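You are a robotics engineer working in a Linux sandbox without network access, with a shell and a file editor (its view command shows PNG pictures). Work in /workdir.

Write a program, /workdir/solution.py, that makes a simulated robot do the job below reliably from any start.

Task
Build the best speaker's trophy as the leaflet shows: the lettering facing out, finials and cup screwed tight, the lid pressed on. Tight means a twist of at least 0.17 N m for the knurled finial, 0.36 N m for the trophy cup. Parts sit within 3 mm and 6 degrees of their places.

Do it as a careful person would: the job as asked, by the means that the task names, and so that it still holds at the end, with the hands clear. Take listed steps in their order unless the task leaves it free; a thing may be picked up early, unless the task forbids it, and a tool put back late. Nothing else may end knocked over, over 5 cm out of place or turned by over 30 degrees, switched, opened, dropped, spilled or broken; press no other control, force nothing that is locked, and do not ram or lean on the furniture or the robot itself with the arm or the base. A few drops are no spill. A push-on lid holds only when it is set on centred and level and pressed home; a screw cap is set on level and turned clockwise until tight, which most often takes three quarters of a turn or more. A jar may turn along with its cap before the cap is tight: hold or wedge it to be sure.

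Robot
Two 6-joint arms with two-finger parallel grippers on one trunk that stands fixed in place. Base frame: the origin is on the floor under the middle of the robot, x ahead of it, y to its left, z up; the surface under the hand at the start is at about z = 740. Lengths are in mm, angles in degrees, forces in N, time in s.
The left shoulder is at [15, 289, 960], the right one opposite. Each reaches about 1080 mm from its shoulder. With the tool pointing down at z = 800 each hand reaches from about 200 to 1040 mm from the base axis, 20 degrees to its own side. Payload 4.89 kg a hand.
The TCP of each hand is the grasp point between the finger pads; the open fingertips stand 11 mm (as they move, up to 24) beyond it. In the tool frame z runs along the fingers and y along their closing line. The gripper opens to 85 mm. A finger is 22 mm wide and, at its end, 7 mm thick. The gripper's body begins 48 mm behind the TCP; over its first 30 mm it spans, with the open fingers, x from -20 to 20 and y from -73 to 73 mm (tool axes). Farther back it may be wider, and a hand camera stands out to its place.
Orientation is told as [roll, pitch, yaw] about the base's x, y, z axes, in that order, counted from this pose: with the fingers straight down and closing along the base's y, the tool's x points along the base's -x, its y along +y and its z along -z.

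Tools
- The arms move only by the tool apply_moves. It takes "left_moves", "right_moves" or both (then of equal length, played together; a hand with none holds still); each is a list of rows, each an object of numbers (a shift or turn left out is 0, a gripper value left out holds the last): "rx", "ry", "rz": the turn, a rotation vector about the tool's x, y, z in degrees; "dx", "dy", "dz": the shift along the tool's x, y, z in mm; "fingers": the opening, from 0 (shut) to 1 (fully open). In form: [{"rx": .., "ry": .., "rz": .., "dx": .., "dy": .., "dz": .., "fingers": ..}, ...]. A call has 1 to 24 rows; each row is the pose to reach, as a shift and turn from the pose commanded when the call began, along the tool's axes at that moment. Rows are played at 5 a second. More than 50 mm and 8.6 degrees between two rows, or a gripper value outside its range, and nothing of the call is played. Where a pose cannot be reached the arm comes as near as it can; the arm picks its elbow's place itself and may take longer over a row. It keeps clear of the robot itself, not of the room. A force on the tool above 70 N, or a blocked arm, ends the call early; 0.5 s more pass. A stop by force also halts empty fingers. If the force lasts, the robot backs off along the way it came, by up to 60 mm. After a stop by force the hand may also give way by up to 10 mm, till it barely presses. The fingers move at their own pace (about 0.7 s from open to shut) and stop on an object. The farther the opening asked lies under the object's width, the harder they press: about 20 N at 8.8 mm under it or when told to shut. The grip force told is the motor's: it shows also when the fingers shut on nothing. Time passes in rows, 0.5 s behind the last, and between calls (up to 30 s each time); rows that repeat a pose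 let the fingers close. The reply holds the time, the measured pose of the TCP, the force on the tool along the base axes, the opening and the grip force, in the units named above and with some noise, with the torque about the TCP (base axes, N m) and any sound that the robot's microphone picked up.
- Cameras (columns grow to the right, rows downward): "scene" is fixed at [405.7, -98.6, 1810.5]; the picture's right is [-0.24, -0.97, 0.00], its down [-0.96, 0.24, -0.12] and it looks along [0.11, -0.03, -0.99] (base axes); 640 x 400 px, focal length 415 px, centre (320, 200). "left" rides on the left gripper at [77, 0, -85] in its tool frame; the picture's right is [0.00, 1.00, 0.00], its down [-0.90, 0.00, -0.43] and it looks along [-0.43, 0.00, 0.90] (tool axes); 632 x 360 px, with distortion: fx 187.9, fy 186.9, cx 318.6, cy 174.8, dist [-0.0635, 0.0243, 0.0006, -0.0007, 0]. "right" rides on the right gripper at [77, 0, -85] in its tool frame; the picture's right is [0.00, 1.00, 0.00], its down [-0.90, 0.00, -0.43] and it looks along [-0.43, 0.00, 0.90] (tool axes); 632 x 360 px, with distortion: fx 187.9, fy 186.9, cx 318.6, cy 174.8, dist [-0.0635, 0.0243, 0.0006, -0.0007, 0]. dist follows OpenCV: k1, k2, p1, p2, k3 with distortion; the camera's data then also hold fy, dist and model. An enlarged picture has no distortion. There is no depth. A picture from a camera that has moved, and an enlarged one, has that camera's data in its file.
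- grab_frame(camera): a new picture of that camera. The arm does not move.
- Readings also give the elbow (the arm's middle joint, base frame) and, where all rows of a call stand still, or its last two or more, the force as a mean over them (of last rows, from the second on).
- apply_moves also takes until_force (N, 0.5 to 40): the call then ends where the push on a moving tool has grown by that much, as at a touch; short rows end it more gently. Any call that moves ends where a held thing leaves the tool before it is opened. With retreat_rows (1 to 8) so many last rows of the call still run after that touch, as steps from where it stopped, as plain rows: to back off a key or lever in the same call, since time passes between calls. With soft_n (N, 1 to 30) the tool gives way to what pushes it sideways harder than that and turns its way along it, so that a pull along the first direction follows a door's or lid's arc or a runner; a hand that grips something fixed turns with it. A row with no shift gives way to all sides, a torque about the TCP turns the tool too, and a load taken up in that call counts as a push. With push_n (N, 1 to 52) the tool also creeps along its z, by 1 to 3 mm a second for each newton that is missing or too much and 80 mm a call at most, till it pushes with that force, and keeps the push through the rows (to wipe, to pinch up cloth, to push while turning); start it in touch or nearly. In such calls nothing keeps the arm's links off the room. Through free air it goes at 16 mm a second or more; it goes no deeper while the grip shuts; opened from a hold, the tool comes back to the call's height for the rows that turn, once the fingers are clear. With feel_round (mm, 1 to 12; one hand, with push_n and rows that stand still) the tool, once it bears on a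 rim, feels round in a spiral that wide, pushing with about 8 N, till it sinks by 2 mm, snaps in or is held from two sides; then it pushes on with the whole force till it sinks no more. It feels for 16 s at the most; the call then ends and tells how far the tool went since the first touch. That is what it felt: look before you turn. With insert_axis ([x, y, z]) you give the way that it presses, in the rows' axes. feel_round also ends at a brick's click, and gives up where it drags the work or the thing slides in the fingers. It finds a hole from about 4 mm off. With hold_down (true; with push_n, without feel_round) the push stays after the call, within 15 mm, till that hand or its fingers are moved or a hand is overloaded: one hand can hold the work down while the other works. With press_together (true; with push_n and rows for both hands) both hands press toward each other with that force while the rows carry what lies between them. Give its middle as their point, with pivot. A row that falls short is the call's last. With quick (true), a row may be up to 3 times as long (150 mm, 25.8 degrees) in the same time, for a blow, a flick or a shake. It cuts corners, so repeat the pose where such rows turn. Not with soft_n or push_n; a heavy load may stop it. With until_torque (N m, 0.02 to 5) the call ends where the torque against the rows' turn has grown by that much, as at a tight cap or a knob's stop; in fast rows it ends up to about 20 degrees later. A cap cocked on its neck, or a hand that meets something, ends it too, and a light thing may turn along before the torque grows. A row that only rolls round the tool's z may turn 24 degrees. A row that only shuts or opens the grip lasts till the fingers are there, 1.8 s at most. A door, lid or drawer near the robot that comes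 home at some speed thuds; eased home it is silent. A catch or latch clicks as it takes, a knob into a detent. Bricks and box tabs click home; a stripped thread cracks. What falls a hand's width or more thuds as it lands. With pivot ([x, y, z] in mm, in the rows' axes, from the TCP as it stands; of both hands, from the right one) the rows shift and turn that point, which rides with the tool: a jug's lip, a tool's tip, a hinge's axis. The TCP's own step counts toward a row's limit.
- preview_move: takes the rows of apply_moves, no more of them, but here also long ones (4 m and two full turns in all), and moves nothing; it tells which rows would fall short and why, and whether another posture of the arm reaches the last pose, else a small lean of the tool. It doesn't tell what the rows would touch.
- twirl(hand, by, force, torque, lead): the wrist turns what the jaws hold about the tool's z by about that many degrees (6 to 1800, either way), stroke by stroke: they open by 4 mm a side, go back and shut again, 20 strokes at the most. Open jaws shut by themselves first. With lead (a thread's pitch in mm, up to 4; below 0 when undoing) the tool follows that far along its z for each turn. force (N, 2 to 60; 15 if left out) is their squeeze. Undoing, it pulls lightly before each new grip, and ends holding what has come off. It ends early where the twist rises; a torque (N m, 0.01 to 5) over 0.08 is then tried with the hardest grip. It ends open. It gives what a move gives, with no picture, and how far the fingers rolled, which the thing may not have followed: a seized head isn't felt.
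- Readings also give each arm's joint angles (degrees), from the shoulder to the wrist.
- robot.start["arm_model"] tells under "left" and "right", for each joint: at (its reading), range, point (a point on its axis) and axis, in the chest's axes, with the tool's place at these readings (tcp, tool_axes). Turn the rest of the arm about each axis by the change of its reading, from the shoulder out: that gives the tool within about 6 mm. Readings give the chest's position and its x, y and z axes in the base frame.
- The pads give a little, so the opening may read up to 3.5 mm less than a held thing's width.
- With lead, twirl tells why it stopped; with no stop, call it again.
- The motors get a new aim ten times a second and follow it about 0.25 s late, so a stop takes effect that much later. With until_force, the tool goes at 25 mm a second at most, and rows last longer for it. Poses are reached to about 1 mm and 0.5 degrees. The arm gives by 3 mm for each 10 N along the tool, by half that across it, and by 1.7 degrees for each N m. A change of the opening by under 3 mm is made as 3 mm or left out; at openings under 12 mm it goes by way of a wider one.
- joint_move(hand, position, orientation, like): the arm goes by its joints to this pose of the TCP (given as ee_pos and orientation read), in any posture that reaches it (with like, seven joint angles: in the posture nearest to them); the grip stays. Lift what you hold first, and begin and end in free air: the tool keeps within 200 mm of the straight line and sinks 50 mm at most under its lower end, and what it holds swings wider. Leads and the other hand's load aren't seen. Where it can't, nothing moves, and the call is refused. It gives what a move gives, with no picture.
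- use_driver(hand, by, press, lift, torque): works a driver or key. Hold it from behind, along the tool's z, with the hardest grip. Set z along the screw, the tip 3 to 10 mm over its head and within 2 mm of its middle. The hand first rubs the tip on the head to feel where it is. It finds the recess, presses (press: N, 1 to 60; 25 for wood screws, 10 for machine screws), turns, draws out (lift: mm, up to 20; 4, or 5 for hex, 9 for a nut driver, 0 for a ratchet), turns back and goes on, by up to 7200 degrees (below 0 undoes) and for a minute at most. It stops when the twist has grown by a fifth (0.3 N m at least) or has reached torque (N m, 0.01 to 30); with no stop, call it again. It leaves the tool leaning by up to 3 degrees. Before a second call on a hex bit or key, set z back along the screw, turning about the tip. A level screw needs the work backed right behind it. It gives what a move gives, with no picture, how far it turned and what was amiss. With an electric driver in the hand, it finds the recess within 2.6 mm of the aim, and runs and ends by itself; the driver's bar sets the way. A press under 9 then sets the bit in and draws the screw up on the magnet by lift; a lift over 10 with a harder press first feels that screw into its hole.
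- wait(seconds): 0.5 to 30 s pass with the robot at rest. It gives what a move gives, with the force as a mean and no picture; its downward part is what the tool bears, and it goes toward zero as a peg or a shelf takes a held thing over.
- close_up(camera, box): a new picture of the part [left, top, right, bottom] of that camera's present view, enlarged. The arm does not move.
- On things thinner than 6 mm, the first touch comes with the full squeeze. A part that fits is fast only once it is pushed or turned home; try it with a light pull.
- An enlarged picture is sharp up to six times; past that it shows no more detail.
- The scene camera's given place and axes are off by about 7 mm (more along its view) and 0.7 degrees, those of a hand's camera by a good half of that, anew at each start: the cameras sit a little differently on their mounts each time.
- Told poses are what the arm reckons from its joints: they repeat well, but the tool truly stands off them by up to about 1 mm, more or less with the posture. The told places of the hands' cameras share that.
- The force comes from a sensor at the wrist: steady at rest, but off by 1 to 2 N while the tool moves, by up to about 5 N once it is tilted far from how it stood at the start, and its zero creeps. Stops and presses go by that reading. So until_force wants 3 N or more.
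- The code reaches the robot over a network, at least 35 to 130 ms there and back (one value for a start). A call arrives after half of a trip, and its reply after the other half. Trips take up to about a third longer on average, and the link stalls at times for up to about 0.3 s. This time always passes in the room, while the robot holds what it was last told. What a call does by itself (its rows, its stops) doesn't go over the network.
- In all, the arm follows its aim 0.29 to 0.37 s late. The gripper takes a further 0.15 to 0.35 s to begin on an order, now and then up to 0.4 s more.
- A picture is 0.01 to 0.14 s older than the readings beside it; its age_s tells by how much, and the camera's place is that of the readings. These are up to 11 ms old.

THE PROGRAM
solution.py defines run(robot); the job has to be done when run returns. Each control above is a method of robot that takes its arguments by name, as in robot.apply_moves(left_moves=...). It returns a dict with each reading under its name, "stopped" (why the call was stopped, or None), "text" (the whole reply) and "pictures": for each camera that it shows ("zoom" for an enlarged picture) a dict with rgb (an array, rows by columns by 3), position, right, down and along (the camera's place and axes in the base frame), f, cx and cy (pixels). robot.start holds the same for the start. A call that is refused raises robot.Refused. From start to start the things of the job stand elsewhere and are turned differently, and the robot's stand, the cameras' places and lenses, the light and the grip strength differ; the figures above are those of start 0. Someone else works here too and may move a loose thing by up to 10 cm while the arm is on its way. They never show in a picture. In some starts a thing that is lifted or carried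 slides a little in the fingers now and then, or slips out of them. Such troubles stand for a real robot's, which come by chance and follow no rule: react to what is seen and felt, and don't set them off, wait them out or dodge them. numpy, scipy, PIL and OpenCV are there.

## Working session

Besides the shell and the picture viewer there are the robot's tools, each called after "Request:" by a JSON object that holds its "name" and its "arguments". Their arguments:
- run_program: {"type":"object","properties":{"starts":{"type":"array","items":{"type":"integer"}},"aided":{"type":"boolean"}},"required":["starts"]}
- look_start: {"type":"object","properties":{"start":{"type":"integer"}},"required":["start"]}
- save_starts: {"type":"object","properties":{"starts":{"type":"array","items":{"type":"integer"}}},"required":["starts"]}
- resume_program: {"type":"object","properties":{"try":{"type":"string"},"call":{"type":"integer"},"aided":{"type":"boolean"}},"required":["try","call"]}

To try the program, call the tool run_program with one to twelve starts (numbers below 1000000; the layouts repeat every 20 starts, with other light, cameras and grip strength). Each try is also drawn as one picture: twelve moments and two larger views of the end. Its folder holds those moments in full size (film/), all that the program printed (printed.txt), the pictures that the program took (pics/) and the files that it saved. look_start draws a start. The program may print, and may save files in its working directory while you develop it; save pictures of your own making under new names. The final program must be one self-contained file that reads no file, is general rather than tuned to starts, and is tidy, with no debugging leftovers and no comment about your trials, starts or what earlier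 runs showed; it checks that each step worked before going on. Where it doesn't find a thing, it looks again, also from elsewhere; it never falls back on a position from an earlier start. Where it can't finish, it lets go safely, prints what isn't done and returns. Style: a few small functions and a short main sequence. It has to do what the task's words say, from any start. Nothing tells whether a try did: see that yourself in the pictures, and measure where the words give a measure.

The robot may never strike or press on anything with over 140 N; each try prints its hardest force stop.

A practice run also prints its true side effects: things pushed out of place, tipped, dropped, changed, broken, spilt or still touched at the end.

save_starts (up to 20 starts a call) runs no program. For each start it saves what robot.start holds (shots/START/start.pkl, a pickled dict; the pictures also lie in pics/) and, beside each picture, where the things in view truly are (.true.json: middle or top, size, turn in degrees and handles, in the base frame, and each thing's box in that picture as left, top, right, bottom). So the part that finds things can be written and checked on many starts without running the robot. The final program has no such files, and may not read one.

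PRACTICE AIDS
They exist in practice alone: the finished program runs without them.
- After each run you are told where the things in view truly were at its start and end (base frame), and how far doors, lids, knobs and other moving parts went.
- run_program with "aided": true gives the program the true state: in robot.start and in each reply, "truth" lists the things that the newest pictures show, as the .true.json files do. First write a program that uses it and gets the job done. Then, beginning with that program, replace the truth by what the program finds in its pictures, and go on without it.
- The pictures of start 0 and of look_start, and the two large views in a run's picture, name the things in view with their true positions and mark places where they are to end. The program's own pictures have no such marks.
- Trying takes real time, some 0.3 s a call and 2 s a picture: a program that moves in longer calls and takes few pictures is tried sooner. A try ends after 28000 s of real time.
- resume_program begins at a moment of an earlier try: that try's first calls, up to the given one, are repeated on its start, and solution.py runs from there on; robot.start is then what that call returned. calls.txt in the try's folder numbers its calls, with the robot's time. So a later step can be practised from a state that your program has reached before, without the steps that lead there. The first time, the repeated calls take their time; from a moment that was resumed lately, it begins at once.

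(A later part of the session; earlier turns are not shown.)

```bash
cd /workdir && ls && wc -l src/* && cat src/10_shapes.py src/20_vision.py
```

```text
all.txt
dev
pics
runs
shots
solution.py
src
start0
tmp
  189 src/10_shapes.py
  171 src/20_vision.py
  102 src/30_find.py
  116 src/40_hand.py
  254 src/50_job.py
   80 src/60_main.py
  912 total
"""Builds the best speaker's trophy in the order of its leaflet.

The right hand does the work. Its camera finds every part by fitting the part's known
shape to the edges and colours in a picture. Lengths are in mm, angles in degrees,
poses are 4 x 4 matrices in the robot's base frame.
"""
from collections import namedtuple
from functools import cached_property, lru_cache

import cv2
import numpy as np
from numpy.linalg import inv, norm
from scipy.spatial import ConvexHull
from scipy.spatial.transform import Rotation


# ---------------------------------------------------------------- poses

def pose(shift=(0, 0, 0), turn=(0, 0, 0)):
    """The pose with this position and this rotation vector."""
    T = np.eye(4)
    T[:3, :3] = Rotation.from_rotvec(np.array(turn, float), degrees=True).as_matrix()
    T[:3, 3] = shift
    return T


def spin(yaw):
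    return pose(turn=(0, 0, yaw))


def raised(T, height):
    return pose((0, 0, height)) @ T


def moved(T, points):
    return np.asarray(points, float) @ T[:3, :3].T + T[:3, 3]


def twist(T):
    """A pose as six numbers: its position and its rotation vector."""
    return np.r_[T[:3, 3], Rotation.from_matrix(T[:3, :3]).as_rotvec(degrees=True)]


def heading(T):
    """How far the pose's y axis is turned from the base's y, seen from above."""
    return np.degrees(np.arctan2(-T[0, 1], T[1, 1]))


def wrapped(angle, period=360):
    return (angle + period / 2) % period - period / 2


# ---------------------------------------------------------------- shapes

TABLE, GOLD, BLUE, GREY, WOOD = range(5)


class Shape:
    """Convex pieces (points, colour), the main one first, and flat marks such as holes (ring, normal, colour)."""

    def __init__(self, pieces, marks=()):
        self.pieces, self.marks = list(pieces), list(marks)
        self.planes, edges = [], []
        for points, colour in self.pieces:
            hull = ConvexHull(points)
            self.planes.append(np.unique(hull.equations.round(5), axis=0))
            face, corner = np.nonzero(hull.neighbors > np.arange(len(hull.neighbors))[:, None])
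            a, b = points[hull.simplices[face, corner - 1]], points[hull.simplices[face, corner - 2]]
            n, m = hull.equations[face, :3], hull.equations[hull.neighbors[face, corner], :3]
            bend = (n * m).sum(1)
            edges.append(np.c_[a, b, n, m, -1.2 * (n + m), bend < 0.5, np.full(len(a), colour)][bend < 0.99999])
        for ring, normal, colour in self.marks:
            outward = 2 * (ring - ring.mean(0)) / norm(ring - ring.mean(0), axis=1, keepdims=True)
            n = np.tile(normal, (len(ring), 1))
            edges.append(np.c_[ring, np.roll(ring, 1, 0), n, n, outward, np.tile([1, colour], (len(ring), 1))])
        edges = np.vstack(edges)
        self.a, self.b, self.n, self.m, self.inward = np.split(edges[:, :15], 5, axis=1)
        self.sharp, self.colour = edges[:, 15] > 0, edges[:, 16].astype(int)
        self.points = np.vstack([points for points, _ in self.pieces])
        self.middle = (self.points.min(0) + self.points.max(0)) / 2
        self.radius = norm(self.points - self.middle, axis=1).max()
        self.body, self.main_colour = self.pieces[0]

    def joined(self, other, T):
        """This shape with another one set on it at T."""
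        return Shape(self.pieces + [(moved(T, p), c) for p, c in other.pieces],
                     self.marks + [(moved(T, r), T[:3, :3] @ n, c) for r, n, c in other.marks])

    def hides(self, eye, points):
        """Which of the points lie behind or inside this shape, seen from the eye."""
        hidden = np.zeros(len(points), bool)
        for planes in self.planes:
            near = planes[:, :3] @ eye + planes[:, 3] + 0.15
            far = points @ planes[:, :3].T + planes[:, 3] + 0.15
            open_ = np.flatnonzero(~((near > 0) & (far > 0)).any(1))
            cut = near / (near - far[open_] + 1e-12)
            enter = np.where(near > 0, cut, 0).max(1)
            leave = np.where((near <= 0) & (far[open_] > 0), cut, 1).min(1)
            hidden[open_[enter < leave]] = True
        return hidden

    def outline(self, eye, step):
        """Points on the edges that show from the eye, step radians apart, and each one's edge."""
        facing = ((eye - self.a) * self.n).sum(1) > 0
        shown = np.flatnonzero((facing != (((eye - self.a) * self.m).sum(1) > 0)) | (facing & self.sharp))
        a, along = self.a[shown], (self.b - self.a)[shown]
        length = norm(np.cross(a - eye, along), axis=1) / ((a - eye) ** 2).sum(1)
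        ends = np.cumsum(length)
        at = np.arange(step / 2, ends[-1], step)
        i = np.searchsorted(ends, at)
        points = a[i] + along[i] * (1 - (ends[i] - at) / length[i])[:, None]
        free = ~self.hides(eye, points)
        return points[free], shown[i][free]

    @cached_property
    def skin(self):
        """Points all over the surface, a few mm apart."""
        points, step = [], 8
        for corners, _ in self.pieces:
            for a, b, c in corners[ConvexHull(corners).simplices]:
                n = int(max(norm(a - b), norm(b - c), norm(c - a)) / step) + 1
                points += [a + (b - a) * i / n + (c - a) * j / n for i in range(n + 1) for j in range(n + 1 - i)]
        points = np.array(points)
        return points[np.unique((points / 5).round(), axis=0, return_index=True)[1]]


def circle(r, z, x=0, y=0):
    angle = np.linspace(0, 2 * np.pi, 36, endpoint=False)
    return np.c_[x + r * np.cos(angle), y + r * np.sin(angle), np.full(36, z)]


def oblong(length, width, z, x=0, y=0):
    return np.array([[x + i * length / 2, y + j * width / 2, z] for i, j in ((1, 1), (-1, 1), (-1, -1), (1, -1))])


def box(length, width, low, high, x=0, y=0):
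    return np.r_[oblong(length, width, low, x, y), oblong(length, width, high, x, y)]


def turned(*profile, x=0, y=0):
    return np.vstack([circle(r, z, x, y) for r, z in profile])


def rod(low, high, x=0, y=0):
    return turned((3, low), (3, high - 1.3), (1.8, high), x=x, y=y)


def tube(x0, z0, x1, z1):
    ball = turned((1, -1.75), (2, 0), (1, 1.75))[::4]
    return np.r_[ball + (x0, 0, z0), ball + (x1, 0, z1)]


def bore(radius, height, colour, x=0):
    return [(circle(radius, height, x), (0, 0, 1), colour), (circle(radius, 0, x), (0, 0, -1), colour)]


def make_shapes():
    """Every shape stands on z = 0, with its length along x and its front toward -y."""
    arc = np.radians(np.arange(0, 91, 15))
    head = np.array([[i * (15 + 7 * np.cos(a)), j * 4, 39 + k * (8 + 7 * np.sin(a))]
                     for a in arc for i in (-1, 1) for j in (-1, 1) for k in (-1, 1)])
    dots = [(circle(3, 4, x)[:, [0, 2, 1]] * (1, -1, 1) + (0, 0, 38), (0, -1, 0), GOLD) for x in (-11, 0, 11)]
    ball = turned(*[(11 * np.sin(a), 47 - 11 * np.cos(a)) for a in np.radians(np.arange(40, 176, 15))])
    bends = [(29, 52), (35, 52), (38, 47), (37, 33), (26, 27.5)]
    handles = [(tube(*p, *q) * (side, 1, 1), GOLD) for p, q in zip(bends, bends[1:]) for side in (-1, 1)]
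    return {
        "base": Shape([(box(170, 90, 0, 28), GREY), (box(81, 13.2, 28, 40, y=-33), GOLD),
                       (rod(28, 132, -55, 12), GREY), (rod(28, 132, 55, 12), GREY)],
                      [(oblong(71.2, 5.2, 40, y=-33), (0, 0, 1), GOLD), (oblong(12.7, 8.8, 28, y=12), (0, 0, 1), GREY)]),
        "holder": Shape([(box(160, 44, 0, 16), WOOD)]),
        "plate": Shape([(box(70, 4, 0, 34), GOLD)]),
        "bubble": Shape([(head, GOLD), (np.r_[oblong(12, 6, 12), oblong(18, 6, 25)], GOLD),
                         (box(12, 8, 0, 12), GOLD)], dots),
        "foot": Shape([(turned((20, 0), (20, 9.2), (19.2, 10)), GOLD)], bore(4.4, 10, GOLD)),
        "column": Shape([(turned((15, 0), (15, 67.7)), BLUE)], bore(3.5, 67, BLUE)),
        "shelf": Shape([(box(149.7, 51.6, 0, 12), GREY), (rod(12, 45), GREY)],
                       bore(3.7, 11.5, GREY, -55) + bore(3.7, 11.5, GREY, 55)),
        "finial": Shape([(turned((12.5, 0), (12.5, 16), (10.5, 20.5), (6, 24.3), (0.5, 26)), GOLD)]),
        "riser": Shape([(turned((17, 0), (17, 21.7)), BLUE), (turned((17.25, 8), (17.25, 14)), GOLD)],
                       bore(3.5, 21, BLUE)),
        "cup": Shape([(turned((8, 12), (14, 16), (22, 24), (26, 36), (26.5, 58)), GOLD),
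                      (turned((16, 0), (16, 3), (8, 7)), GOLD), (turned((8, 6), (8, 13)), GOLD)] + handles,
                     [(circle(23.3, 58), (0, 0, 1), GOLD)]),
        "lid": Shape([(turned((27.5, 6), (27.5, 8), (7, 17)), GOLD), (turned((23, 0), (23, 6.5)), GOLD),
                      (turned((6, 16), (7.8, 40)), GOLD), (ball, GREY)]),
    }


SHAPES = make_shapes()


# ---------------------------------------------------------------- seeing

class Lens:
    """What is learnt about the hand camera: its true mount, its scale, the table's colour in it."""

    def __init__(self):
        self.mount, self.scale, self.tint = np.eye(4), 1.0, None


class View:
    """An enlarged picture with its camera's place."""

    def __init__(self, picture, lens):
        self.rgb, self.lens = picture["rgb"].astype(np.float32), lens
        self.f, self.centre = picture["f"], np.array([picture["cx"], picture["cy"]]) - 0.5
        self.told = pose(picture["position"])
        axes = np.column_stack([picture["right"], picture["down"], picture["along"]])
        self.told[:3, :3] = Rotation.from_matrix(axes).as_matrix()
        smooth = np.log(cv2.GaussianBlur(self.rgb, (0, 0), 1) + 8)
        tint = smooth[..., :2] - smooth[..., 1:]
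        if lens.tint is None:
            lens.tint = np.median(tint.reshape(-1, 2), axis=0)
        red, yellow = np.moveaxis(tint - lens.tint, 2, 0)
        self.colours = np.select([(red > 0.18) & (abs(yellow - 0.2) < 0.28), yellow > 0.25, yellow < -0.3, yellow < -0.06],
                                 [WOOD, GOLD, BLUE, GREY], TABLE).astype(np.uint8)
        white = np.exp([lens.tint[0], 0, -lens.tint[1]]) * np.percentile(self.rgb[..., 1], 65)
        mix = np.array([[0.3, 0.5, 0.2], [1.2, 0, -1.2], [0.7, -1.4, 0.7]])
        self.channels, self.slopes = ((self.rgb / white) @ mix.T).astype(np.float32), {}

    @property
    def camera(self):
        return self.told @ self.lens.mount

    def project(self, points):
        camera = self.camera
        local = (points - camera[:3, 3]) @ camera[:3, :3]
        return local[..., :2] / np.maximum(local[..., 2:], 1) * self.f * self.lens.scale + self.centre

    def ground(self, pixel, z):
        """Where a pixel's ray comes down to the height z."""
        camera = self.camera
        ray = camera[:3, :3] @ np.r_[(pixel - self.centre) / self.f / self.lens.scale, 1]
        return camera[:3, 3] + ray * (z - camera[2, 3]) / min(ray[2], -0.01)

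    def pixel_size(self, point):
        return ((point - self.camera[:3, 3]) @ self.camera[:3, 2]) / self.f

    def edge(self, pixels, normals, blur):
        """The contrast across the normals at these pixels, less the contrast along them."""
        if blur not in self.slopes:
            smooth = cv2.GaussianBlur(self.channels, (0, 0), blur)
            dx, dy = cv2.Sobel(smooth, -1, 1, 0) * blur / 3, cv2.Sobel(smooth, -1, 0, 1) * blur / 3
            self.slopes[blur] = np.dstack([(dx * dx).sum(2), (dx * dy).sum(2), (dy * dy).sum(2)])
        xx, xy, yy = np.moveaxis(cv2.remap(self.slopes[blur], pixels.astype(np.float32), None, cv2.INTER_LINEAR), 2, 0)
        a, b = normals[..., 0], normals[..., 1]
        across = np.maximum(xx * a * a + 2 * xy * a * b + yy * b * b, 0)
        return np.sqrt(across) - np.sqrt(np.maximum(xx + yy - across, 0))

    def outline(self, shape, T, others=(), spacing=4):
        """The shape's visible edge points (in its own frame), their edges, pixels and normals."""
        eye = self.camera[:3, 3]
        points, edges = shape.outline(moved(inv(T), eye), spacing / self.f)
        pixels = self.project(moved(T, points))
        keep = ((pixels > 3) & (pixels < np.array(self.rgb.shape[1::-1]) - 4)).all(1)
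        for other, place in others:
            keep[keep] = ~other.hides(moved(inv(place), eye), moved(inv(place) @ T, points[keep]))
        points, edges, pixels = points[keep], edges[keep], pixels[keep]
        along = self.project(moved(T, points + 0.01 * (shape.b - shape.a)[edges])) - pixels
        return points, edges, pixels, along[:, ::-1] * (1, -1) / (norm(along, axis=1, keepdims=True) + 1e-12)


def alike(colours, others):
    """Whether colours match; gold in the shade looks like wood."""
    return np.where(colours == WOOD, GOLD, colours) == np.where(others == WOOD, GOLD, others)


def agreement(views, shape, T, shifts, blur, others=()):
    """For each shift of T: the share of the outline that lies on an edge of the right colour."""
    total, count = np.zeros(len(shifts)), 1e-9
    for view in views:
        points, edges, _, normals = view.outline(shape, T, others, spacing=2 + blur)
        if len(points) < 10:
            continue
        edge = view.edge(view.project(moved(T, points) + shifts[:, None]), normals, blur)
        inside = view.project(moved(T, points + shape.inward[edges]) + shifts[:, None]).astype(np.float32)
        wanted = shape.colour[edges]
        right = alike(cv2.remap(view.colours, inside, None, cv2.INTER_NEAREST), wanted)
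        rarity = (((normals @ normals.T) ** 8).sum(1) + 3) ** -0.7
        total += (np.sqrt(np.clip(edge / np.where(wanted == GREY, 0.15, 0.35), 0, 1)) * (0.3 + 0.7 * right)) @ rarity
        count += rarity.sum()
    return total / count


def search(views, shape, T, reach, yaws=(0,), others=(), axes=np.eye(3)[:2]):
    """The best pose among T's turns about the vertical and its shifts by up to reach along two axes."""
    middle = pose(moved(T, shape.middle))
    guesses = [middle @ spin(yaw) @ inv(middle) @ T for yaw in yaws]
    size = min(abs(view.pixel_size(middle[:3, 3])) for view in views)
    for _ in range(2):
        count = min(int(reach / size / 1.5) + 1, 14)
        blur = int(np.clip(reach / size / count, 1, 6))
        ticks = np.linspace(-reach, reach, 2 * count + 1)
        shifts = np.stack(np.meshgrid(ticks, ticks), -1).reshape(-1, 2) @ axes
        scores = np.array([agreement(views, shape, guess, shifts, blur, others) for guess in guesses])
        i, j = np.unravel_index(scores.argmax(), scores.shape)
        guesses, reach = [pose(shifts[j]) @ guesses[i]], reach / count * 1.5
    return guesses[0]


def edge_targets(view, shape, T, reach, others):
    """For the shape's outline: its points, the nearest strong edges, normals and weights."""
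    points, _, pixels, normals = view.outline(shape, T, others)
    if not len(points):
        return points, pixels, normals, np.zeros(0)
    steps = np.arange(-reach, reach + 0.1, 0.25)
    edge = view.edge(pixels[:, None] + steps[:, None] * normals[:, None], normals[:, None], 1 if reach < 5 else 2)
    best = (edge * np.exp(-0.5 * (steps / reach) ** 2)).argmax(1)
    peak = edge[np.arange(len(edge)), best]
    crest = np.maximum(edge - 0.7 * peak[:, None], 0) * (abs(steps - steps[best][:, None]) < 1.3)
    offset = (crest * steps).sum(1) / (crest.sum(1) + 1e-9)
    weight = np.clip((peak - 0.02) / 0.1, 0, 1) * (best > 0) * (best < len(steps) - 1)
    return points, pixels + offset[:, None] * normals, normals, weight


def adjust(views, shape, place, spread, others=(), reaches=(8, 5, 3, 2, 2)):
    """Fits the numbers x, of the given spreads, so that the shape at place(x) lies on the edges."""
    spread = np.array(spread, float)
    x = np.zeros(len(spread))
    for reach in reaches:
        targets = [edge_targets(view, shape, place(x), reach, others) for view in views]

        def misses(x):
            T = place(x)
            return np.concatenate([((view.project(moved(T, points)) - pixels) * normals).sum(1)
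                                   for view, (points, pixels, normals, _) in zip(views, targets)])

        weight, miss = np.concatenate([target[3] for target in targets]) / 4, misses(x)
        slope = np.array([(misses(x + step) - miss) / 0.01 for step in 0.01 * np.eye(len(x))]).T
        change = np.zeros(len(x))
        for _ in range(8):
            trust = weight / (1 + ((miss + slope @ change) / (reach / 3)) ** 2)
            change = np.linalg.solve(slope.T @ (slope * trust[:, None]) + np.diag(spread ** -2),
                                     -slope.T @ (trust * miss) - x / spread ** 2)
        x = x + change
    return place(x)


def fit(views, shape, T, spread, others=(), axes=np.eye(4), reaches=(8, 5, 3, 2, 2)):
    """Refines T within the spreads (three shifts, three turns, along the given axes) and scores it."""
    frame = axes.copy()
    frame[:3, 3] = moved(T, shape.middle)
    local = inv(frame) @ T
    T = adjust(views, shape, lambda x: frame @ pose(x[:3], x[3:]) @ local, spread, others, reaches)
    return T, agreement(views, shape, T, np.zeros((1, 3)), 2, others)[0]


ON_TABLE = (30, 30, 0.05, 0.005, 0.005, 10)


def calibrate(views, lens, base):
    """Finds the camera's true mount and scale together with the base's pose, from several sides."""
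    mount, scale = lens.mount, lens.scale

    def place(x):
        lens.mount, lens.scale = mount @ pose(x[:3], x[3:6]), scale * (1 + x[6] / 100)
        return base @ pose(x[7:10], (0, 0, x[10]))

    return adjust(views, SHAPES["base"], place, (5, 5, 8, 0.7, 0.7, 0.7, 1, 20, 20, 2, 10),
                  reaches=(24, 16, 12, 8, 8, 5, 3, 3, 2, 2))
```

```bash
cd /workdir && cat src/30_find.py src/40_hand.py
```

```text
# ---------------------------------------------------------------- finding things on the table

PERIOD = {"base": 360, "plate": 360, "bubble": 360, "holder": 180, "shelf": 180, "cup": 180}
IN_HOLDER = {"plate": pose((-32, 0, 4)), "bubble": pose((50, 0, 4))}
PRINTED = {"plate": (28, 2, 14, 30), "bubble": (15, 4, 35, 41)}
WORK_AREA = np.array([[170, -720], [930, 380]])


class Thing:
    """A shape at a pose."""

    def __init__(self, name, T, shape=None):
        self.name, self.T, self.shape = name, T, shape or SHAPES[name]

    @property
    def middle(self):
        return moved(self.T, self.shape.middle)

    @property
    def points(self):
        return moved(self.T, self.shape.points)

    def shares_place(self, other):
        a, b = (cv2.convexHull(thing.points[:, :2].astype(np.float32)) for thing in (self, other))
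        return cv2.intersectConvexConvex(a, b)[0] > 0.3 * min(cv2.contourArea(a), cv2.contourArea(b))


def patches(view, colour, height):
    """The places and areas of the patches of one colour, taken to lie at this height."""
    mask = cv2.morphologyEx((view.colours == colour).astype(np.uint8), cv2.MORPH_OPEN, np.ones((4, 4)))
    for border in cv2.findContours(mask, cv2.RETR_EXTERNAL, cv2.CHAIN_APPROX_NONE)[0]:
        ring = np.array([view.ground(pixel, height)[:2] for pixel in cv2.convexHull(border)[:, 0]], np.float32)
        middle = np.array(cv2.minAreaRect(ring)[0])
        if (middle > WORK_AREA[0]).all() and (middle < WORK_AREA[1]).all():
            yield middle, cv2.contourArea(ring)


def overlap(views, shape, T):
    """How well the shape's silhouette and a patch of its colour cover each other, where it is in view."""
    covers = []
    for view in views:
        pixels = view.project(moved(T, shape.points))
        if (pixels > 0).all() and (pixels < view.colours.shape[::-1]).all():
            drawn, seen = np.zeros_like(view.colours), view.colours
            for points, colour in sorted(shape.pieces, key=lambda piece: moved(T, piece[0])[:, 2].max()):
                cv2.fillConvexPoly(drawn, cv2.convexHull(view.project(moved(T, points)).round().astype(int)), colour)
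            away = cv2.distanceTransform((drawn == 0).astype(np.uint8), cv2.DIST_L2, 3) * view.pixel_size(T[:3, 3])
            inner, rim = cv2.erode(drawn, np.ones((3, 3))) > 0, (away > 2) & (away < 7)
            covers.append(alike(seen[inner], drawn[inner]).mean() - (seen[rim] == shape.main_colour).mean())
    return np.mean(covers or [0])


def rated(views, thing, others=()):
    """The thing as it best fits the views, with its score."""
    T, score = fit(views, thing.shape, thing.T, ON_TABLE, others, reaches=(5, 3, 2))
    return score * overlap(views, thing.shape, T), Thing(thing.name, T, thing.shape)


def sightings(views, name, shape, rest):
    """Scored things of a shape that rests in the given way, one for each patch that could be it."""
    body = moved(rest, shape.body)
    middle, area = (body.min(0) + body.max(0)) / 2, ConvexHull(body[:, :2]).volume
    yaws = range(0, PERIOD.get(name, 1) if abs(rest[2, 2]) > 0.99 else 360, 5)
    tried = []
    for view in views:
        for place, size in patches(view, shape.main_colour, middle[2]):
            if 0.5 < size / area < 4 and all(norm(place - other) > 8 for other in tried):
                T = search([view], shape, pose((*(place - middle[:2]), 0)) @ rest, 8 + shape.radius / 8, yaws[::2])
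                if overlap([view], shape, T) > 0.45:
                    tried.append(place)
                    T = search(views, shape, fit(views, shape, T, ON_TABLE, reaches=(5, 3))[0], 1, yaws)
                    yield rated(views, Thing(name, T, shape))


def best_apart(found, wanted):
    """Takes the best sightings that stand apart, as many of each name as are wanted."""
    taken = []
    for score, thing in sorted(found, key=lambda sighting: -sighting[0]):
        if (score > 0.4 and sum(other.name == thing.name for other in taken) < wanted.count(thing.name)
                and not any(thing.shares_place(other) for other in taken)):
            taken.append(thing)
    return taken


def slotted(views, holder, names):
    """Those of the named parts that stand in the holder, whichever way round it is."""
    ways = [{name: fit(views, SHAPES[name], holder.T @ spin(yaw) @ place, (1, 1, 0.01, 0.01, 0.01, 0.3),
                       [(holder.shape, holder.T)], reaches=(3, 2))
             for name, place in IN_HOLDER.items() if name in names} for yaw in (0, 180)]
    best = max(ways, key=lambda way: sum(score for _, score in way.values()))
    return [Thing(name, T) for name, (T, score) in best.items() if score > 0.4]


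def print_contrast(view, thing):
    """How strong a pattern there is on that face of the plate or the bubble which the camera sees."""
    half, depth, low, high = PRINTED[thing.name]
    y = depth * np.sign(moved(inv(thing.T), view.camera[:3, 3])[1])
    face = np.stack(np.meshgrid(np.arange(-half, half, 0.5), y, np.arange(low, high, 0.5)), -1)[0]
    red = np.log(cv2.remap(view.rgb[..., 0], view.project(moved(thing.T, face)).astype(np.float32), None, 1) + 8)
    return np.std(red - cv2.blur(red, (1, 21)))


# ---------------------------------------------------------------- the hand

DOWN = np.diag([-1.0, 1.0, -1.0, 1.0])
EYE = np.array([77.0, 0.0, -85.0])
GAZE = np.array([-0.4305, 0.0, 0.9025])
YAW_RANGE = (-125, 145)
ROLL_LIMIT = 171
SLACK = np.array([0.5, 0.5, 0.5, 0.35, 0.35, 0.35])


class Trouble(Exception):
    """A step did not go as planned."""


def aimed(position, yaw, tilt=0, lean=0):
    """The tool's pose with the fingers down, then tilted away from the camera's side."""
    return pose(position, (0, 0, yaw)) @ pose(turn=(0, -tilt, 0)) @ pose(turn=(lean, 0, 0)) @ DOWN


def bearing(T):
    """The numbers that aimed() takes for this pose."""
    yaw, pitch, lean = Rotation.from_matrix((T @ DOWN)[:3, :3]).as_euler("ZYX", degrees=True)
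    return np.r_[T[:3, 3], wrapped(yaw - 10) + 10, -pitch, lean]


def fingertip(gap):
    """How far the fingers reach beyond the TCP at this opening."""
    return np.sqrt(57 ** 2 - (gap / 2 - 5) ** 2) - 32.3


@lru_cache
def gripper(gap):
    """The gripper's shape in the tool frame."""
    tip, inner = fingertip(gap), gap / 2
    finger = np.r_[oblong(22, 7, tip, y=inner + 3.5), box(22, 13, tip - 40, tip - 7, y=inner + 6.5)]
    knuckle = np.r_[oblong(30, 30, tip - 38, y=inner + 18), box(40, 62, -95, -58, y=44)]
    pieces = [points * (1, side, 1) for points in (finger, knuckle) for side in (1, -1)]
    pieces += [box(40, 60, -100, -48), box(96, 76, -220, -86, x=-10), box(60, 30, -125, -95, x=66),
               box(30, 28, -118, -86, x=81)]
    return Shape([(points, TABLE) for points in pieces[:5]]), Shape([(points, TABLE) for points in pieces])


def facing(point, yaw, tilt, distance):
    """The tool's pose from which the camera looks straight at the point."""
    T = aimed((0, 0, 0), yaw, tilt)
    return pose(point - moved(T, EYE + distance * GAZE)) @ T


def in_range(T):
    return YAW_RANGE[0] <= bearing(T)[3] <= YAW_RANGE[1]


class Hand:
    """One arm: its last readings, its pose T, and its aim, which the joints follow with some slack."""

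    def __init__(self, robot, side):
        self.robot, self.side, self.lens = robot, side, Lens()
        self.read(robot.start)

    def read(self, reply, aim=None):
        turn = Rotation.from_euler("xyz", reply[self.side + "_orientation"], degrees=True)
        self.T = pose(reply[self.side + "_ee_pos"], turn.as_rotvec(degrees=True)) @ DOWN
        off = np.zeros(6) if aim is None else np.clip(twist(inv(self.T) @ aim), -SLACK, SLACK)
        self.aim = self.T @ pose(off[:3], off[3:])
        self.gap, (self.pan, *_, self.roll) = reply[self.side + "_finger_gap"], reply[self.side + "_joint angles"]
        self.stopped, self.told = reply["stopped"], reply["text"]

    def play(self, poses, gap=None, **guards):
        """Goes through the poses, one to a row; tells whether it got through without a stop."""
        for first in range(0, len(poses), 24):
            batch = poses[first:first + 24]
            rows = [dict(zip(("dx", "dy", "dz", "rx", "ry", "rz"), twist(inv(self.aim) @ T).round(3).tolist()))
                    for T in batch]
            if gap is not None:
                rows[0]["fingers"] = gap / 85
            self.read(self.robot.apply_moves(**{self.side + "_moves": rows}, **guards), batch[-1])
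            if self.stopped or (norm(self.T[:3, 3] - batch[-1][:3, 3]) > 8 and "push_n" not in guards):
                return False
        return True

    def move(self, *stations, step=40, gap=None, **guards):
        """Goes straight from station to station, at a step that may be given for each."""
        poses, here = [], bearing(self.aim)
        here[3] += 360 * round((self.pan - self.roll - here[3]) / 360)
        for there, length in zip(map(bearing, stations), np.broadcast_to(step, len(stations))):
            if abs(wrapped(there[3] - here[3])) < 5:
                there[3] = here[3] + wrapped(there[3] - here[3])
            count = int(np.ceil(max(norm((there - here)[:3]) / length, norm((there - here)[3:]) / 6.5) - 0.01))
            poses += [aimed(at[:3], *at[3:]) for at in np.linspace(here, there, count + 1)[1:]]
            here = there
        return self.play(poses + [stations[-1]] * 2, gap, **guards)

    def open_to(self, gap):
        self.play([self.aim] * 2, gap)

    def turn(self, angle, gap, start=None, **guards):
        """Sets the fingers, goes to the start and rolls about the tool's z; tells how far it rolled."""
        before, start = self.roll, self.aim if start is None else start
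        angles = np.linspace(0, angle, int(abs(angle) / 23) + 2)
        self.play([self.aim] + [start @ spin(part) for part in angles], gap, **guards)
        return self.roll - before

    def picture(self, box):
        reply = self.robot.close_up(camera=self.side, box=[int(side) for side in box])
        return View(reply["pictures"]["zoom"], self.lens)

    def look(self, point, span):
        """An enlarged picture round the point, about span high there."""
        ray = moved(inv(self.T), point) - EYE
        depth = max(ray @ GAZE, 30)
        slant = np.array([ray[1], ray @ np.cross(GAZE, (0, 1, 0))]) / depth
        half = np.clip(span * 94 / depth, 31, 150) * np.array([1.755, 1])
        middle = np.clip((318.6, 174.8) + 187.5 * slant * (1 - 0.05 * min(slant @ slant, 1)), half, (632, 360) - half)
        return self.picture(np.r_[middle - half, middle + half])
```

```bash
cd /workdir && cat src/50_job.py src/60_main.py
```

```text
# ---------------------------------------------------------------- the bench

# A part meets its place `entry` above it and comes to rest `proud` above it until it is screwed or pressed home.
# It is held across `width`, with the fingertips at the height `tip` and the tool tilted by `tilt`.
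Part = namedtuple("Part", "entry proud width tip tilt")
PARTS = {
    "plate": Part(9, 0, 4, 14, 0),
    "bubble": Part(12, 0, 8, 20, 0),
    "foot": Part(104, 0, 40, 1.3, 28),
    "column": Part(94, 0, 30, 32, 0),
    "shelf": Part(26, 0, 52, 1.5, 0),
    "finial": Part(14, 6, 25, 4, 0),
    "riser": Part(33, 0, 34, 3, 0),
    "cup": Part(11, 3, 53, 30, 0),
    "lid": Part(7, 3.5, 21, 17, 0),
}
LEAFLET = [
    ("plate", (0, -33, 31)), ("bubble", (0, 12, 16)), ("foot", (-55, 12, 28)), ("foot", (55, 12, 28)),
    ("column", (-55, 12, 38)), ("column", (55, 12, 38)), ("shelf", (0, 12, 106)), ("finial", (-55, 12, 118)),
    ("finial", (55, 12, 118)), ("riser", (0, 12, 118)), ("cup", (0, 12, 140)), ("lid", (0, 12, 191.5)),
]
LOOKOUTS = [(aimed((465, -120, 1200), 0, 5), (128, 10, 508, 224))] + [
    (facing(np.array([x, y, 760]), 0, tilt, 520), (208, 104, 428, 228))
    for x, y, tilt in ((440, -340, -20), (690, -340, -5), (690, 50, -5), (440, 50, -20))]
CUP_LEAD = 10
SEEN = 0.5


def clearance(T, gap, things):
    """How far the gripper stays from the things while it comes straight down to T."""
    points = np.vstack([moved(thing.T, thing.shape.skin) for thing in things])
    points = points[norm(points[:, :2] - T[:2, 3], axis=1) < 200]
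    points = moved(inv(T), np.vstack([points - (0, 0, up) for up in (0, 15, 30, 50, 75)] + [T[:3, 3] - (0, 0, 500)]))
    return min((points @ planes[:, :3].T + planes[:, 3]).max(1).min() for planes in gripper(gap)[1].planes)


def turns(name):
    """The turns about its axis that leave a part looking the same."""
    return range(0, 360, PERIOD.get(name, 15))


class Bench:
    """The hand and what is known of the things before it. The load's pose is in the tool frame."""

    def __init__(self, hand):
        self.hand, self.table, self.todo = hand, 740.0, list(LEAFLET)
        self.things, self.trophy, self.load, self.source = [], None, None, None

    def around(self, thing):
        """What may hide parts of the thing from the camera."""
        hand = self.hand
        others = [(other.shape, other.T) for other in self.things if other is not thing]
        if self.load not in (None, thing):
            others.append((self.load.shape, hand.T @ self.load.T))
        return others + [(gripper(round(hand.gap))[0], hand.T)]

    def aloft(self, T):
        """T, raised until the hand and its load are over the top of everything."""
        top = max([self.table + 135] + [thing.points[:, 2].max() for thing in self.things])
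        low = min([T[2, 3] - 30] + ([moved(T, self.load.points)[:, 2].min()] if self.load else []))
        return raised(T, max(top + 25 - low, 0))

    def travel(self, T, gap=None):
        if not self.hand.move(self.aloft(self.hand.aim), self.aloft(T), T, step=(40, 40, 25), gap=gap):
            raise Trouble(f"the arm did not get through: {self.hand.stopped}")

    def overlook(self):
        for T, box in LOOKOUTS:
            self.travel(T)
            yield self.hand.picture(box)

    def find_base(self):
        """Finds the base and looks at it from all sides, which sets the camera right."""
        hand, shape = self.hand, SHAPES["base"]
        for view in self.overlook():
            for base in best_apart(sightings([view], "base", shape, pose((0, 0, self.table))), ["base"]):
                point, views = moved(base.T, (0, 0, 50)), []
                for side in ((-110, 0, 270), (-55, -25, 270), (0, 20, 310), (0, -30, 270), (65, 15, 310), (130, 0, 270)):
                    self.travel(facing(point, *side))
                    views.append(hand.look(point, 200))
                base.T = calibrate(views, hand.lens, base.T)
                if min(agreement([view], shape, base.T, np.zeros((1, 3)), 2) for view in views) > SEEN:
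                    self.things, self.trophy, self.table = [base], base, base.T[2, 3]
                    return
                hand.lens.mount, hand.lens.scale = np.eye(4), 1.0
        raise Trouble("the base was not found")

    def survey(self):
        """Finds the trophy, the holder and the parts that are still to go on."""
        views = list(self.overlook())
        wanted = ["base", "holder"] + [name for name, _ in self.todo]
        shapes = dict(SHAPES, base=self.trophy.shape)
        found = [sighting for name in set(wanted) - set(IN_HOLDER)
                 for sighting in sightings(views, name, shapes[name], pose((0, 0, self.table)))]
        things = best_apart(found + [rated(views, self.trophy)], wanted)
        self.things = [self.trophy] + [thing for thing in things if thing.name != "base"]
        for thing in things:
            if thing.name == "base":
                self.trophy.T = thing.T
            if thing.name == "holder":
                self.things += slotted(views, thing, wanted)

    def sight(self, thing, reach, view=None):
        """Looks at a thing closely and corrects its pose, if it is seen within reach of it."""
        views = [view or self.hand.look(thing.middle, 2 * (thing.shape.radius + reach))]
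        others = self.around(thing)
        T = search(views, thing.shape, thing.T, reach, others=others) if reach else thing.T
        T, score = fit(views, thing.shape, T, ON_TABLE, others)
        if score > SEEN:
            thing.T = T
        return score > SEEN

    def look_from(self, thing, yaw):
        """A slanting look at the thing along this heading."""
        self.travel(self.aloft(facing(thing.middle, np.clip(wrapped(yaw), *YAW_RANGE), 15, 300)))
        return self.hand.look(thing.middle, 2 * thing.shape.radius + 30)

    def read_face(self, thing):
        """Looks at a face of the plate or the bubble and notes which side is the printed one."""
        view = self.look_from(thing, wrapped(heading(thing.T) + 90, 180))
        if not self.sight(thing, 8, view):
            raise Trouble(f"the {thing.name} is not where it was")
        if (print_contrast(view, thing) > 0.15) != (moved(inv(thing.T), view.camera[:3, 3])[1] < 0):
            thing.T = thing.T @ spin(180)

    def best_grip(self, thing):
        """The tool's pose in the part's frame that leaves the most room round the open hand."""
        part, others = PARTS[thing.name], [other for other in self.things if other is not thing]
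        ahead, corner = (3.5, 11) if part.tilt else (0, 0)
        hold = aimed((ahead, 0, part.tip), 0, -part.tilt) @ pose((corner, 0, -fingertip(part.width)))
        grips = [spin(yaw) @ hold for yaw in range(0, 360, 180 if thing.name in PERIOD else 15)]
        grips = [grip for grip in grips if in_range(thing.T @ grip)
                 and any(in_range(self.trophy.T @ spin(yaw) @ grip) for yaw in turns(thing.name))]
        return max(grips, key=lambda grip: min(clearance(thing.T @ grip, part.width + 22, others), 15)
                   - abs(bearing(thing.T @ grip)[3]) / 30)

    def best_place(self, position):
        """The load's pose on the base that leaves the most room round the hand."""
        name, grip = self.load.name, inv(self.load.T)
        places = [pose(position, (0, 0, yaw + CUP_LEAD * (name == "cup"))) for yaw in turns(name)]

        def merit(place):
            T = self.trophy.T @ place @ grip
            room = min(clearance(T, PARTS[name].width + 14, self.things), 12)
            return 100 * in_range(T) + room - abs(bearing(T)[3] - 140 * (name == "finial")) / 40

        return max(places, key=merit)

    def pick(self, name):
        """Takes up a part of this name."""
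        hand, part = self.hand, PARTS[name]
        thing = next((thing for thing in self.things if thing.name == name), None)
        if thing is None:
            raise Trouble(f"no {name} was found")
        if name in PRINTED:
            self.read_face(thing)
        grip = self.best_grip(thing)
        self.travel(raised(thing.T @ grip, 45 if name in PRINTED else 85 - part.tip), part.width + 22)
        if not self.sight(thing, 0 if name in PRINTED else 20):
            raise Trouble(f"the {name} is not where it was")
        T = thing.T @ grip
        if not hand.move(raised(T, hand.aim[2, 3] - T[2, 3] - 5), raised(T, 4), T, step=(5, 5, 2), until_force=6):
            raise Trouble(f"the hand met something on its way down to the {name}")
        hand.open_to(0)
        if abs(hand.gap - part.width) > min(4, part.width / 3):
            hand.open_to(part.width + 22)
            raise Trouble(f"the fingers missed the {name}")
        self.things.remove(thing)
        self.load, self.source = Thing(name, inv(grip)), thing.T
        hand.move(raised(hand.aim, 20), step=10)
        self.look_in_hand(1.5)

    def holds(self):
        if self.load and self.hand.gap < 0.6 * PARTS[self.load.name].width:
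            self.load = None
        return self.load is not None

    def look_in_hand(self, doubt):
        """Measures how the load sits in the fingers: within doubt of how it did, or slid along them."""
        if not self.holds():
            raise Trouble("the part slipped out of the fingers")
        hand, shape = self.hand, self.load.shape
        T, others, level = hand.T @ self.load.T, self.around(self.load), spin(heading(hand.T))
        views = [hand.look(moved(T, shape.middle) - (0, 0, 8), 1.6 * shape.radius + 40)]
        still, still_score = fit(views, shape, T, (doubt, doubt, 0.01, 0.01, 0.01, doubt / 5), others, level)
        slid = search(views, shape, raised(T, -10), 16, others=others, axes=level[:3, 1:3].T * [[doubt / 10], [1]])
        along = 0.01 if self.load.name in PRINTED else 2
        slid, slid_score = fit(views, shape, slid, (along, doubt, 3, 0.01, 0.01, 0.01), others, level)
        self.load.T = inv(hand.T) @ (slid if slid_score > still_score + 0.05 else still)

    def lower(self, place, entry):
        """Lowers the load into its place, feeling for the way if it catches; tells how much too high it is."""
        hand, T = self.hand, place @ inv(self.load.T)
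        heights = (entry + 8, entry + 2, max(entry - 5, 0), min(max(entry - 5, 0), 4), 0)
        hand.move(*[raised(T, height) for height in heights], step=(5, 3, 1.5, 5, 1.5), until_force=6)
        if self.holds() and hand.T[2, 3] - T[2, 3] > 2.5:
            hand.play([hand.aim] * 2, push_n=10, feel_round=4, insert_axis=(-hand.T[2, :3]).round(3).tolist())
        if not self.holds():
            raise Trouble("the part slipped out of the fingers")
        return hand.T[2, 3] - T[2, 3]

    def put(self, position):
        """Sets the load on the trophy; gives its pose on the base."""
        hand, part = self.hand, PARTS[self.load.name]
        point = (position[0] / 2, 0, 0.7 * position[2])
        for _ in range(3):
            place = self.best_place(position)
            hover = raised(place, part.entry + (14 if part.tilt else 25)) @ inv(self.load.T)
            self.travel(self.aloft(self.trophy.T @ hover))
            self.look_in_hand(0.01)
            if not self.sight(self.trophy, 6, hand.look(moved(self.trophy.T, point), 190)):
                self.survey()
                continue
            hand.move(self.trophy.T @ raised(place, part.entry + (14 if part.tilt else 25)) @ inv(self.load.T), step=20)
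            self.look_in_hand(0.01)
            self.sight(self.trophy, 0, hand.look(moved(self.trophy.T, point), 190))
            if self.lower(self.trophy.T @ raised(place, part.proud), part.entry - part.proud) < 3.5:
                return place
            hand.move(raised(hand.aim, part.entry + 15), step=5, until_force=15)
        raise Trouble(f"the {self.load.name} did not go into its place")

    def let_go(self):
        """Opens the fingers and lifts them clear."""
        hand = self.hand
        if self.load:
            hand.open_to(PARTS[self.load.name].width + 14)
        self.load = None
        hand.move(raised(hand.aim, 50), step=20)

    def put_back(self):
        """Empties the hand: a part that it still holds goes back to where it came from."""
        if self.holds():
            entry = 12 * (self.load.name in IN_HOLDER)
            try:
                self.travel(raised(self.source @ inv(self.load.T), entry + 35))
                self.look_in_hand(0.01)
                self.lower(self.source, entry)
            except Trouble as trouble:
                print(f"While putting a part back: {trouble}.")
        self.let_go()

    def check(self, name, place):
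        """Makes sure by sight that the part is in its place, and counts it to the trophy."""
        thing = Thing(name, self.trophy.T @ place)
        for side in (None, 90, 150, 30):
            view = (self.look_from(thing, heading(self.trophy.T) + side) if side
                    else self.hand.look(thing.middle, 2 * thing.shape.radius + 30))
            T, score = fit([view], thing.shape, thing.T, (1, 1, 0.01, 0.01, 0.01, 1), self.around(thing))
            if score > SEEN and norm(T[:3, 3] - thing.T[:3, 3]) < 2.5:
                self.trophy.shape = self.trophy.shape.joined(thing.shape, place)
                return
        raise Trouble(f"the {name} is not seen in its place")


# ---------------------------------------------------------------- the job

# A thread is tight after about so many turns; the fingers go back by `stroke`, opened to `gap`.
Thread = namedtuple("Thread", "turns stroke gap torque")
THREADS = {"finial": Thread(6, 340, 36, 0.25), "cup": Thread(3, 180, 85, 0.5)}


def wind(hand, thread, angle, **guards):
    """Turns what stands between the fingers, stroke by stroke, until it stops; tells how far it went."""
    way, turned, height = np.sign(angle), 0, hand.T[2, 3]
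    while True:
        turned += hand.turn(way * min(ROLL_LIMIT - way * hand.roll, abs(angle - turned)), 0, push_n=3, **guards)
        if hand.stopped or abs(angle - turned) < 20:
            return turned
        hand.turn(-way * thread.stroke, thread.gap, raised(hand.T, height - turned / 360 - hand.T[2, 3] + 0.7))
        if hand.stopped:
            raise Trouble(f"the open fingers met something: {hand.stopped}")


def screw(hand, thread):
    """Screws the part in the fingers down and tightens it with the hardest grip."""
    turned = 0
    for _ in range(4):
        turned += wind(hand, thread, 360 * (thread.turns + 2), until_torque=0.28 * thread.torque)
        if not hand.stopped:
            raise Trouble("the thread did not take")
        if turned > 180 * thread.turns:
            hand.read(hand.robot.twirl(hand=hand.side, by=30, force=25, torque=thread.torque, lead=1), hand.aim)
            if "rose to the torque" in hand.told:
                return
    wind(hand, thread, -turned - 90)
    raise Trouble("the thread jammed")


def press(hand):
    """Presses the lid down, harder and harder, until it snaps home."""
    for force in (8, 16, 24, 32, 40, 50):
        hand.play([hand.aim] * 5, push_n=force)
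        if "heard: snap" in hand.told:
            hand.move(raised(hand.aim, 0.3 * force), step=3)
            return
    raise Trouble("the lid did not snap home")


def mount(bench, name, position):
    """One step of the leaflet; after any trouble it looks round anew and tries again."""
    for _ in range(5):
        try:
            bench.pick(name)
            place = bench.put(position)
            if name in THREADS:
                screw(bench.hand, THREADS[name])
            if name == "lid":
                press(bench.hand)
            bench.let_go()
            bench.check(name, place @ spin(-CUP_LEAD * (name == "cup")))
            return
        except (Trouble, bench.hand.robot.Refused) as trouble:
            print(f"Trying the {name} again: {trouble}.")
            bench.put_back()
            bench.survey()
    raise Trouble(f"the {name} could not be mounted")


def run(robot):
    bench = Bench(Hand(robot, "right"))
    try:
        Hand(robot, "left").move(aimed((380, 470, 1100), 0))
        bench.find_base()
        bench.survey()
        while bench.todo:
            mount(bench, *bench.todo[0])
            bench.todo.pop(0)
        print("The trophy is built.")
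    except (Trouble, robot.Refused) as trouble:
        print(f"Stopped: {trouble}. Not done: {', '.join(name for name, _ in bench.todo)}.")
        bench.put_back()
    bench.hand.move(raised(bench.aloft(bench.hand.aim), 30))
```

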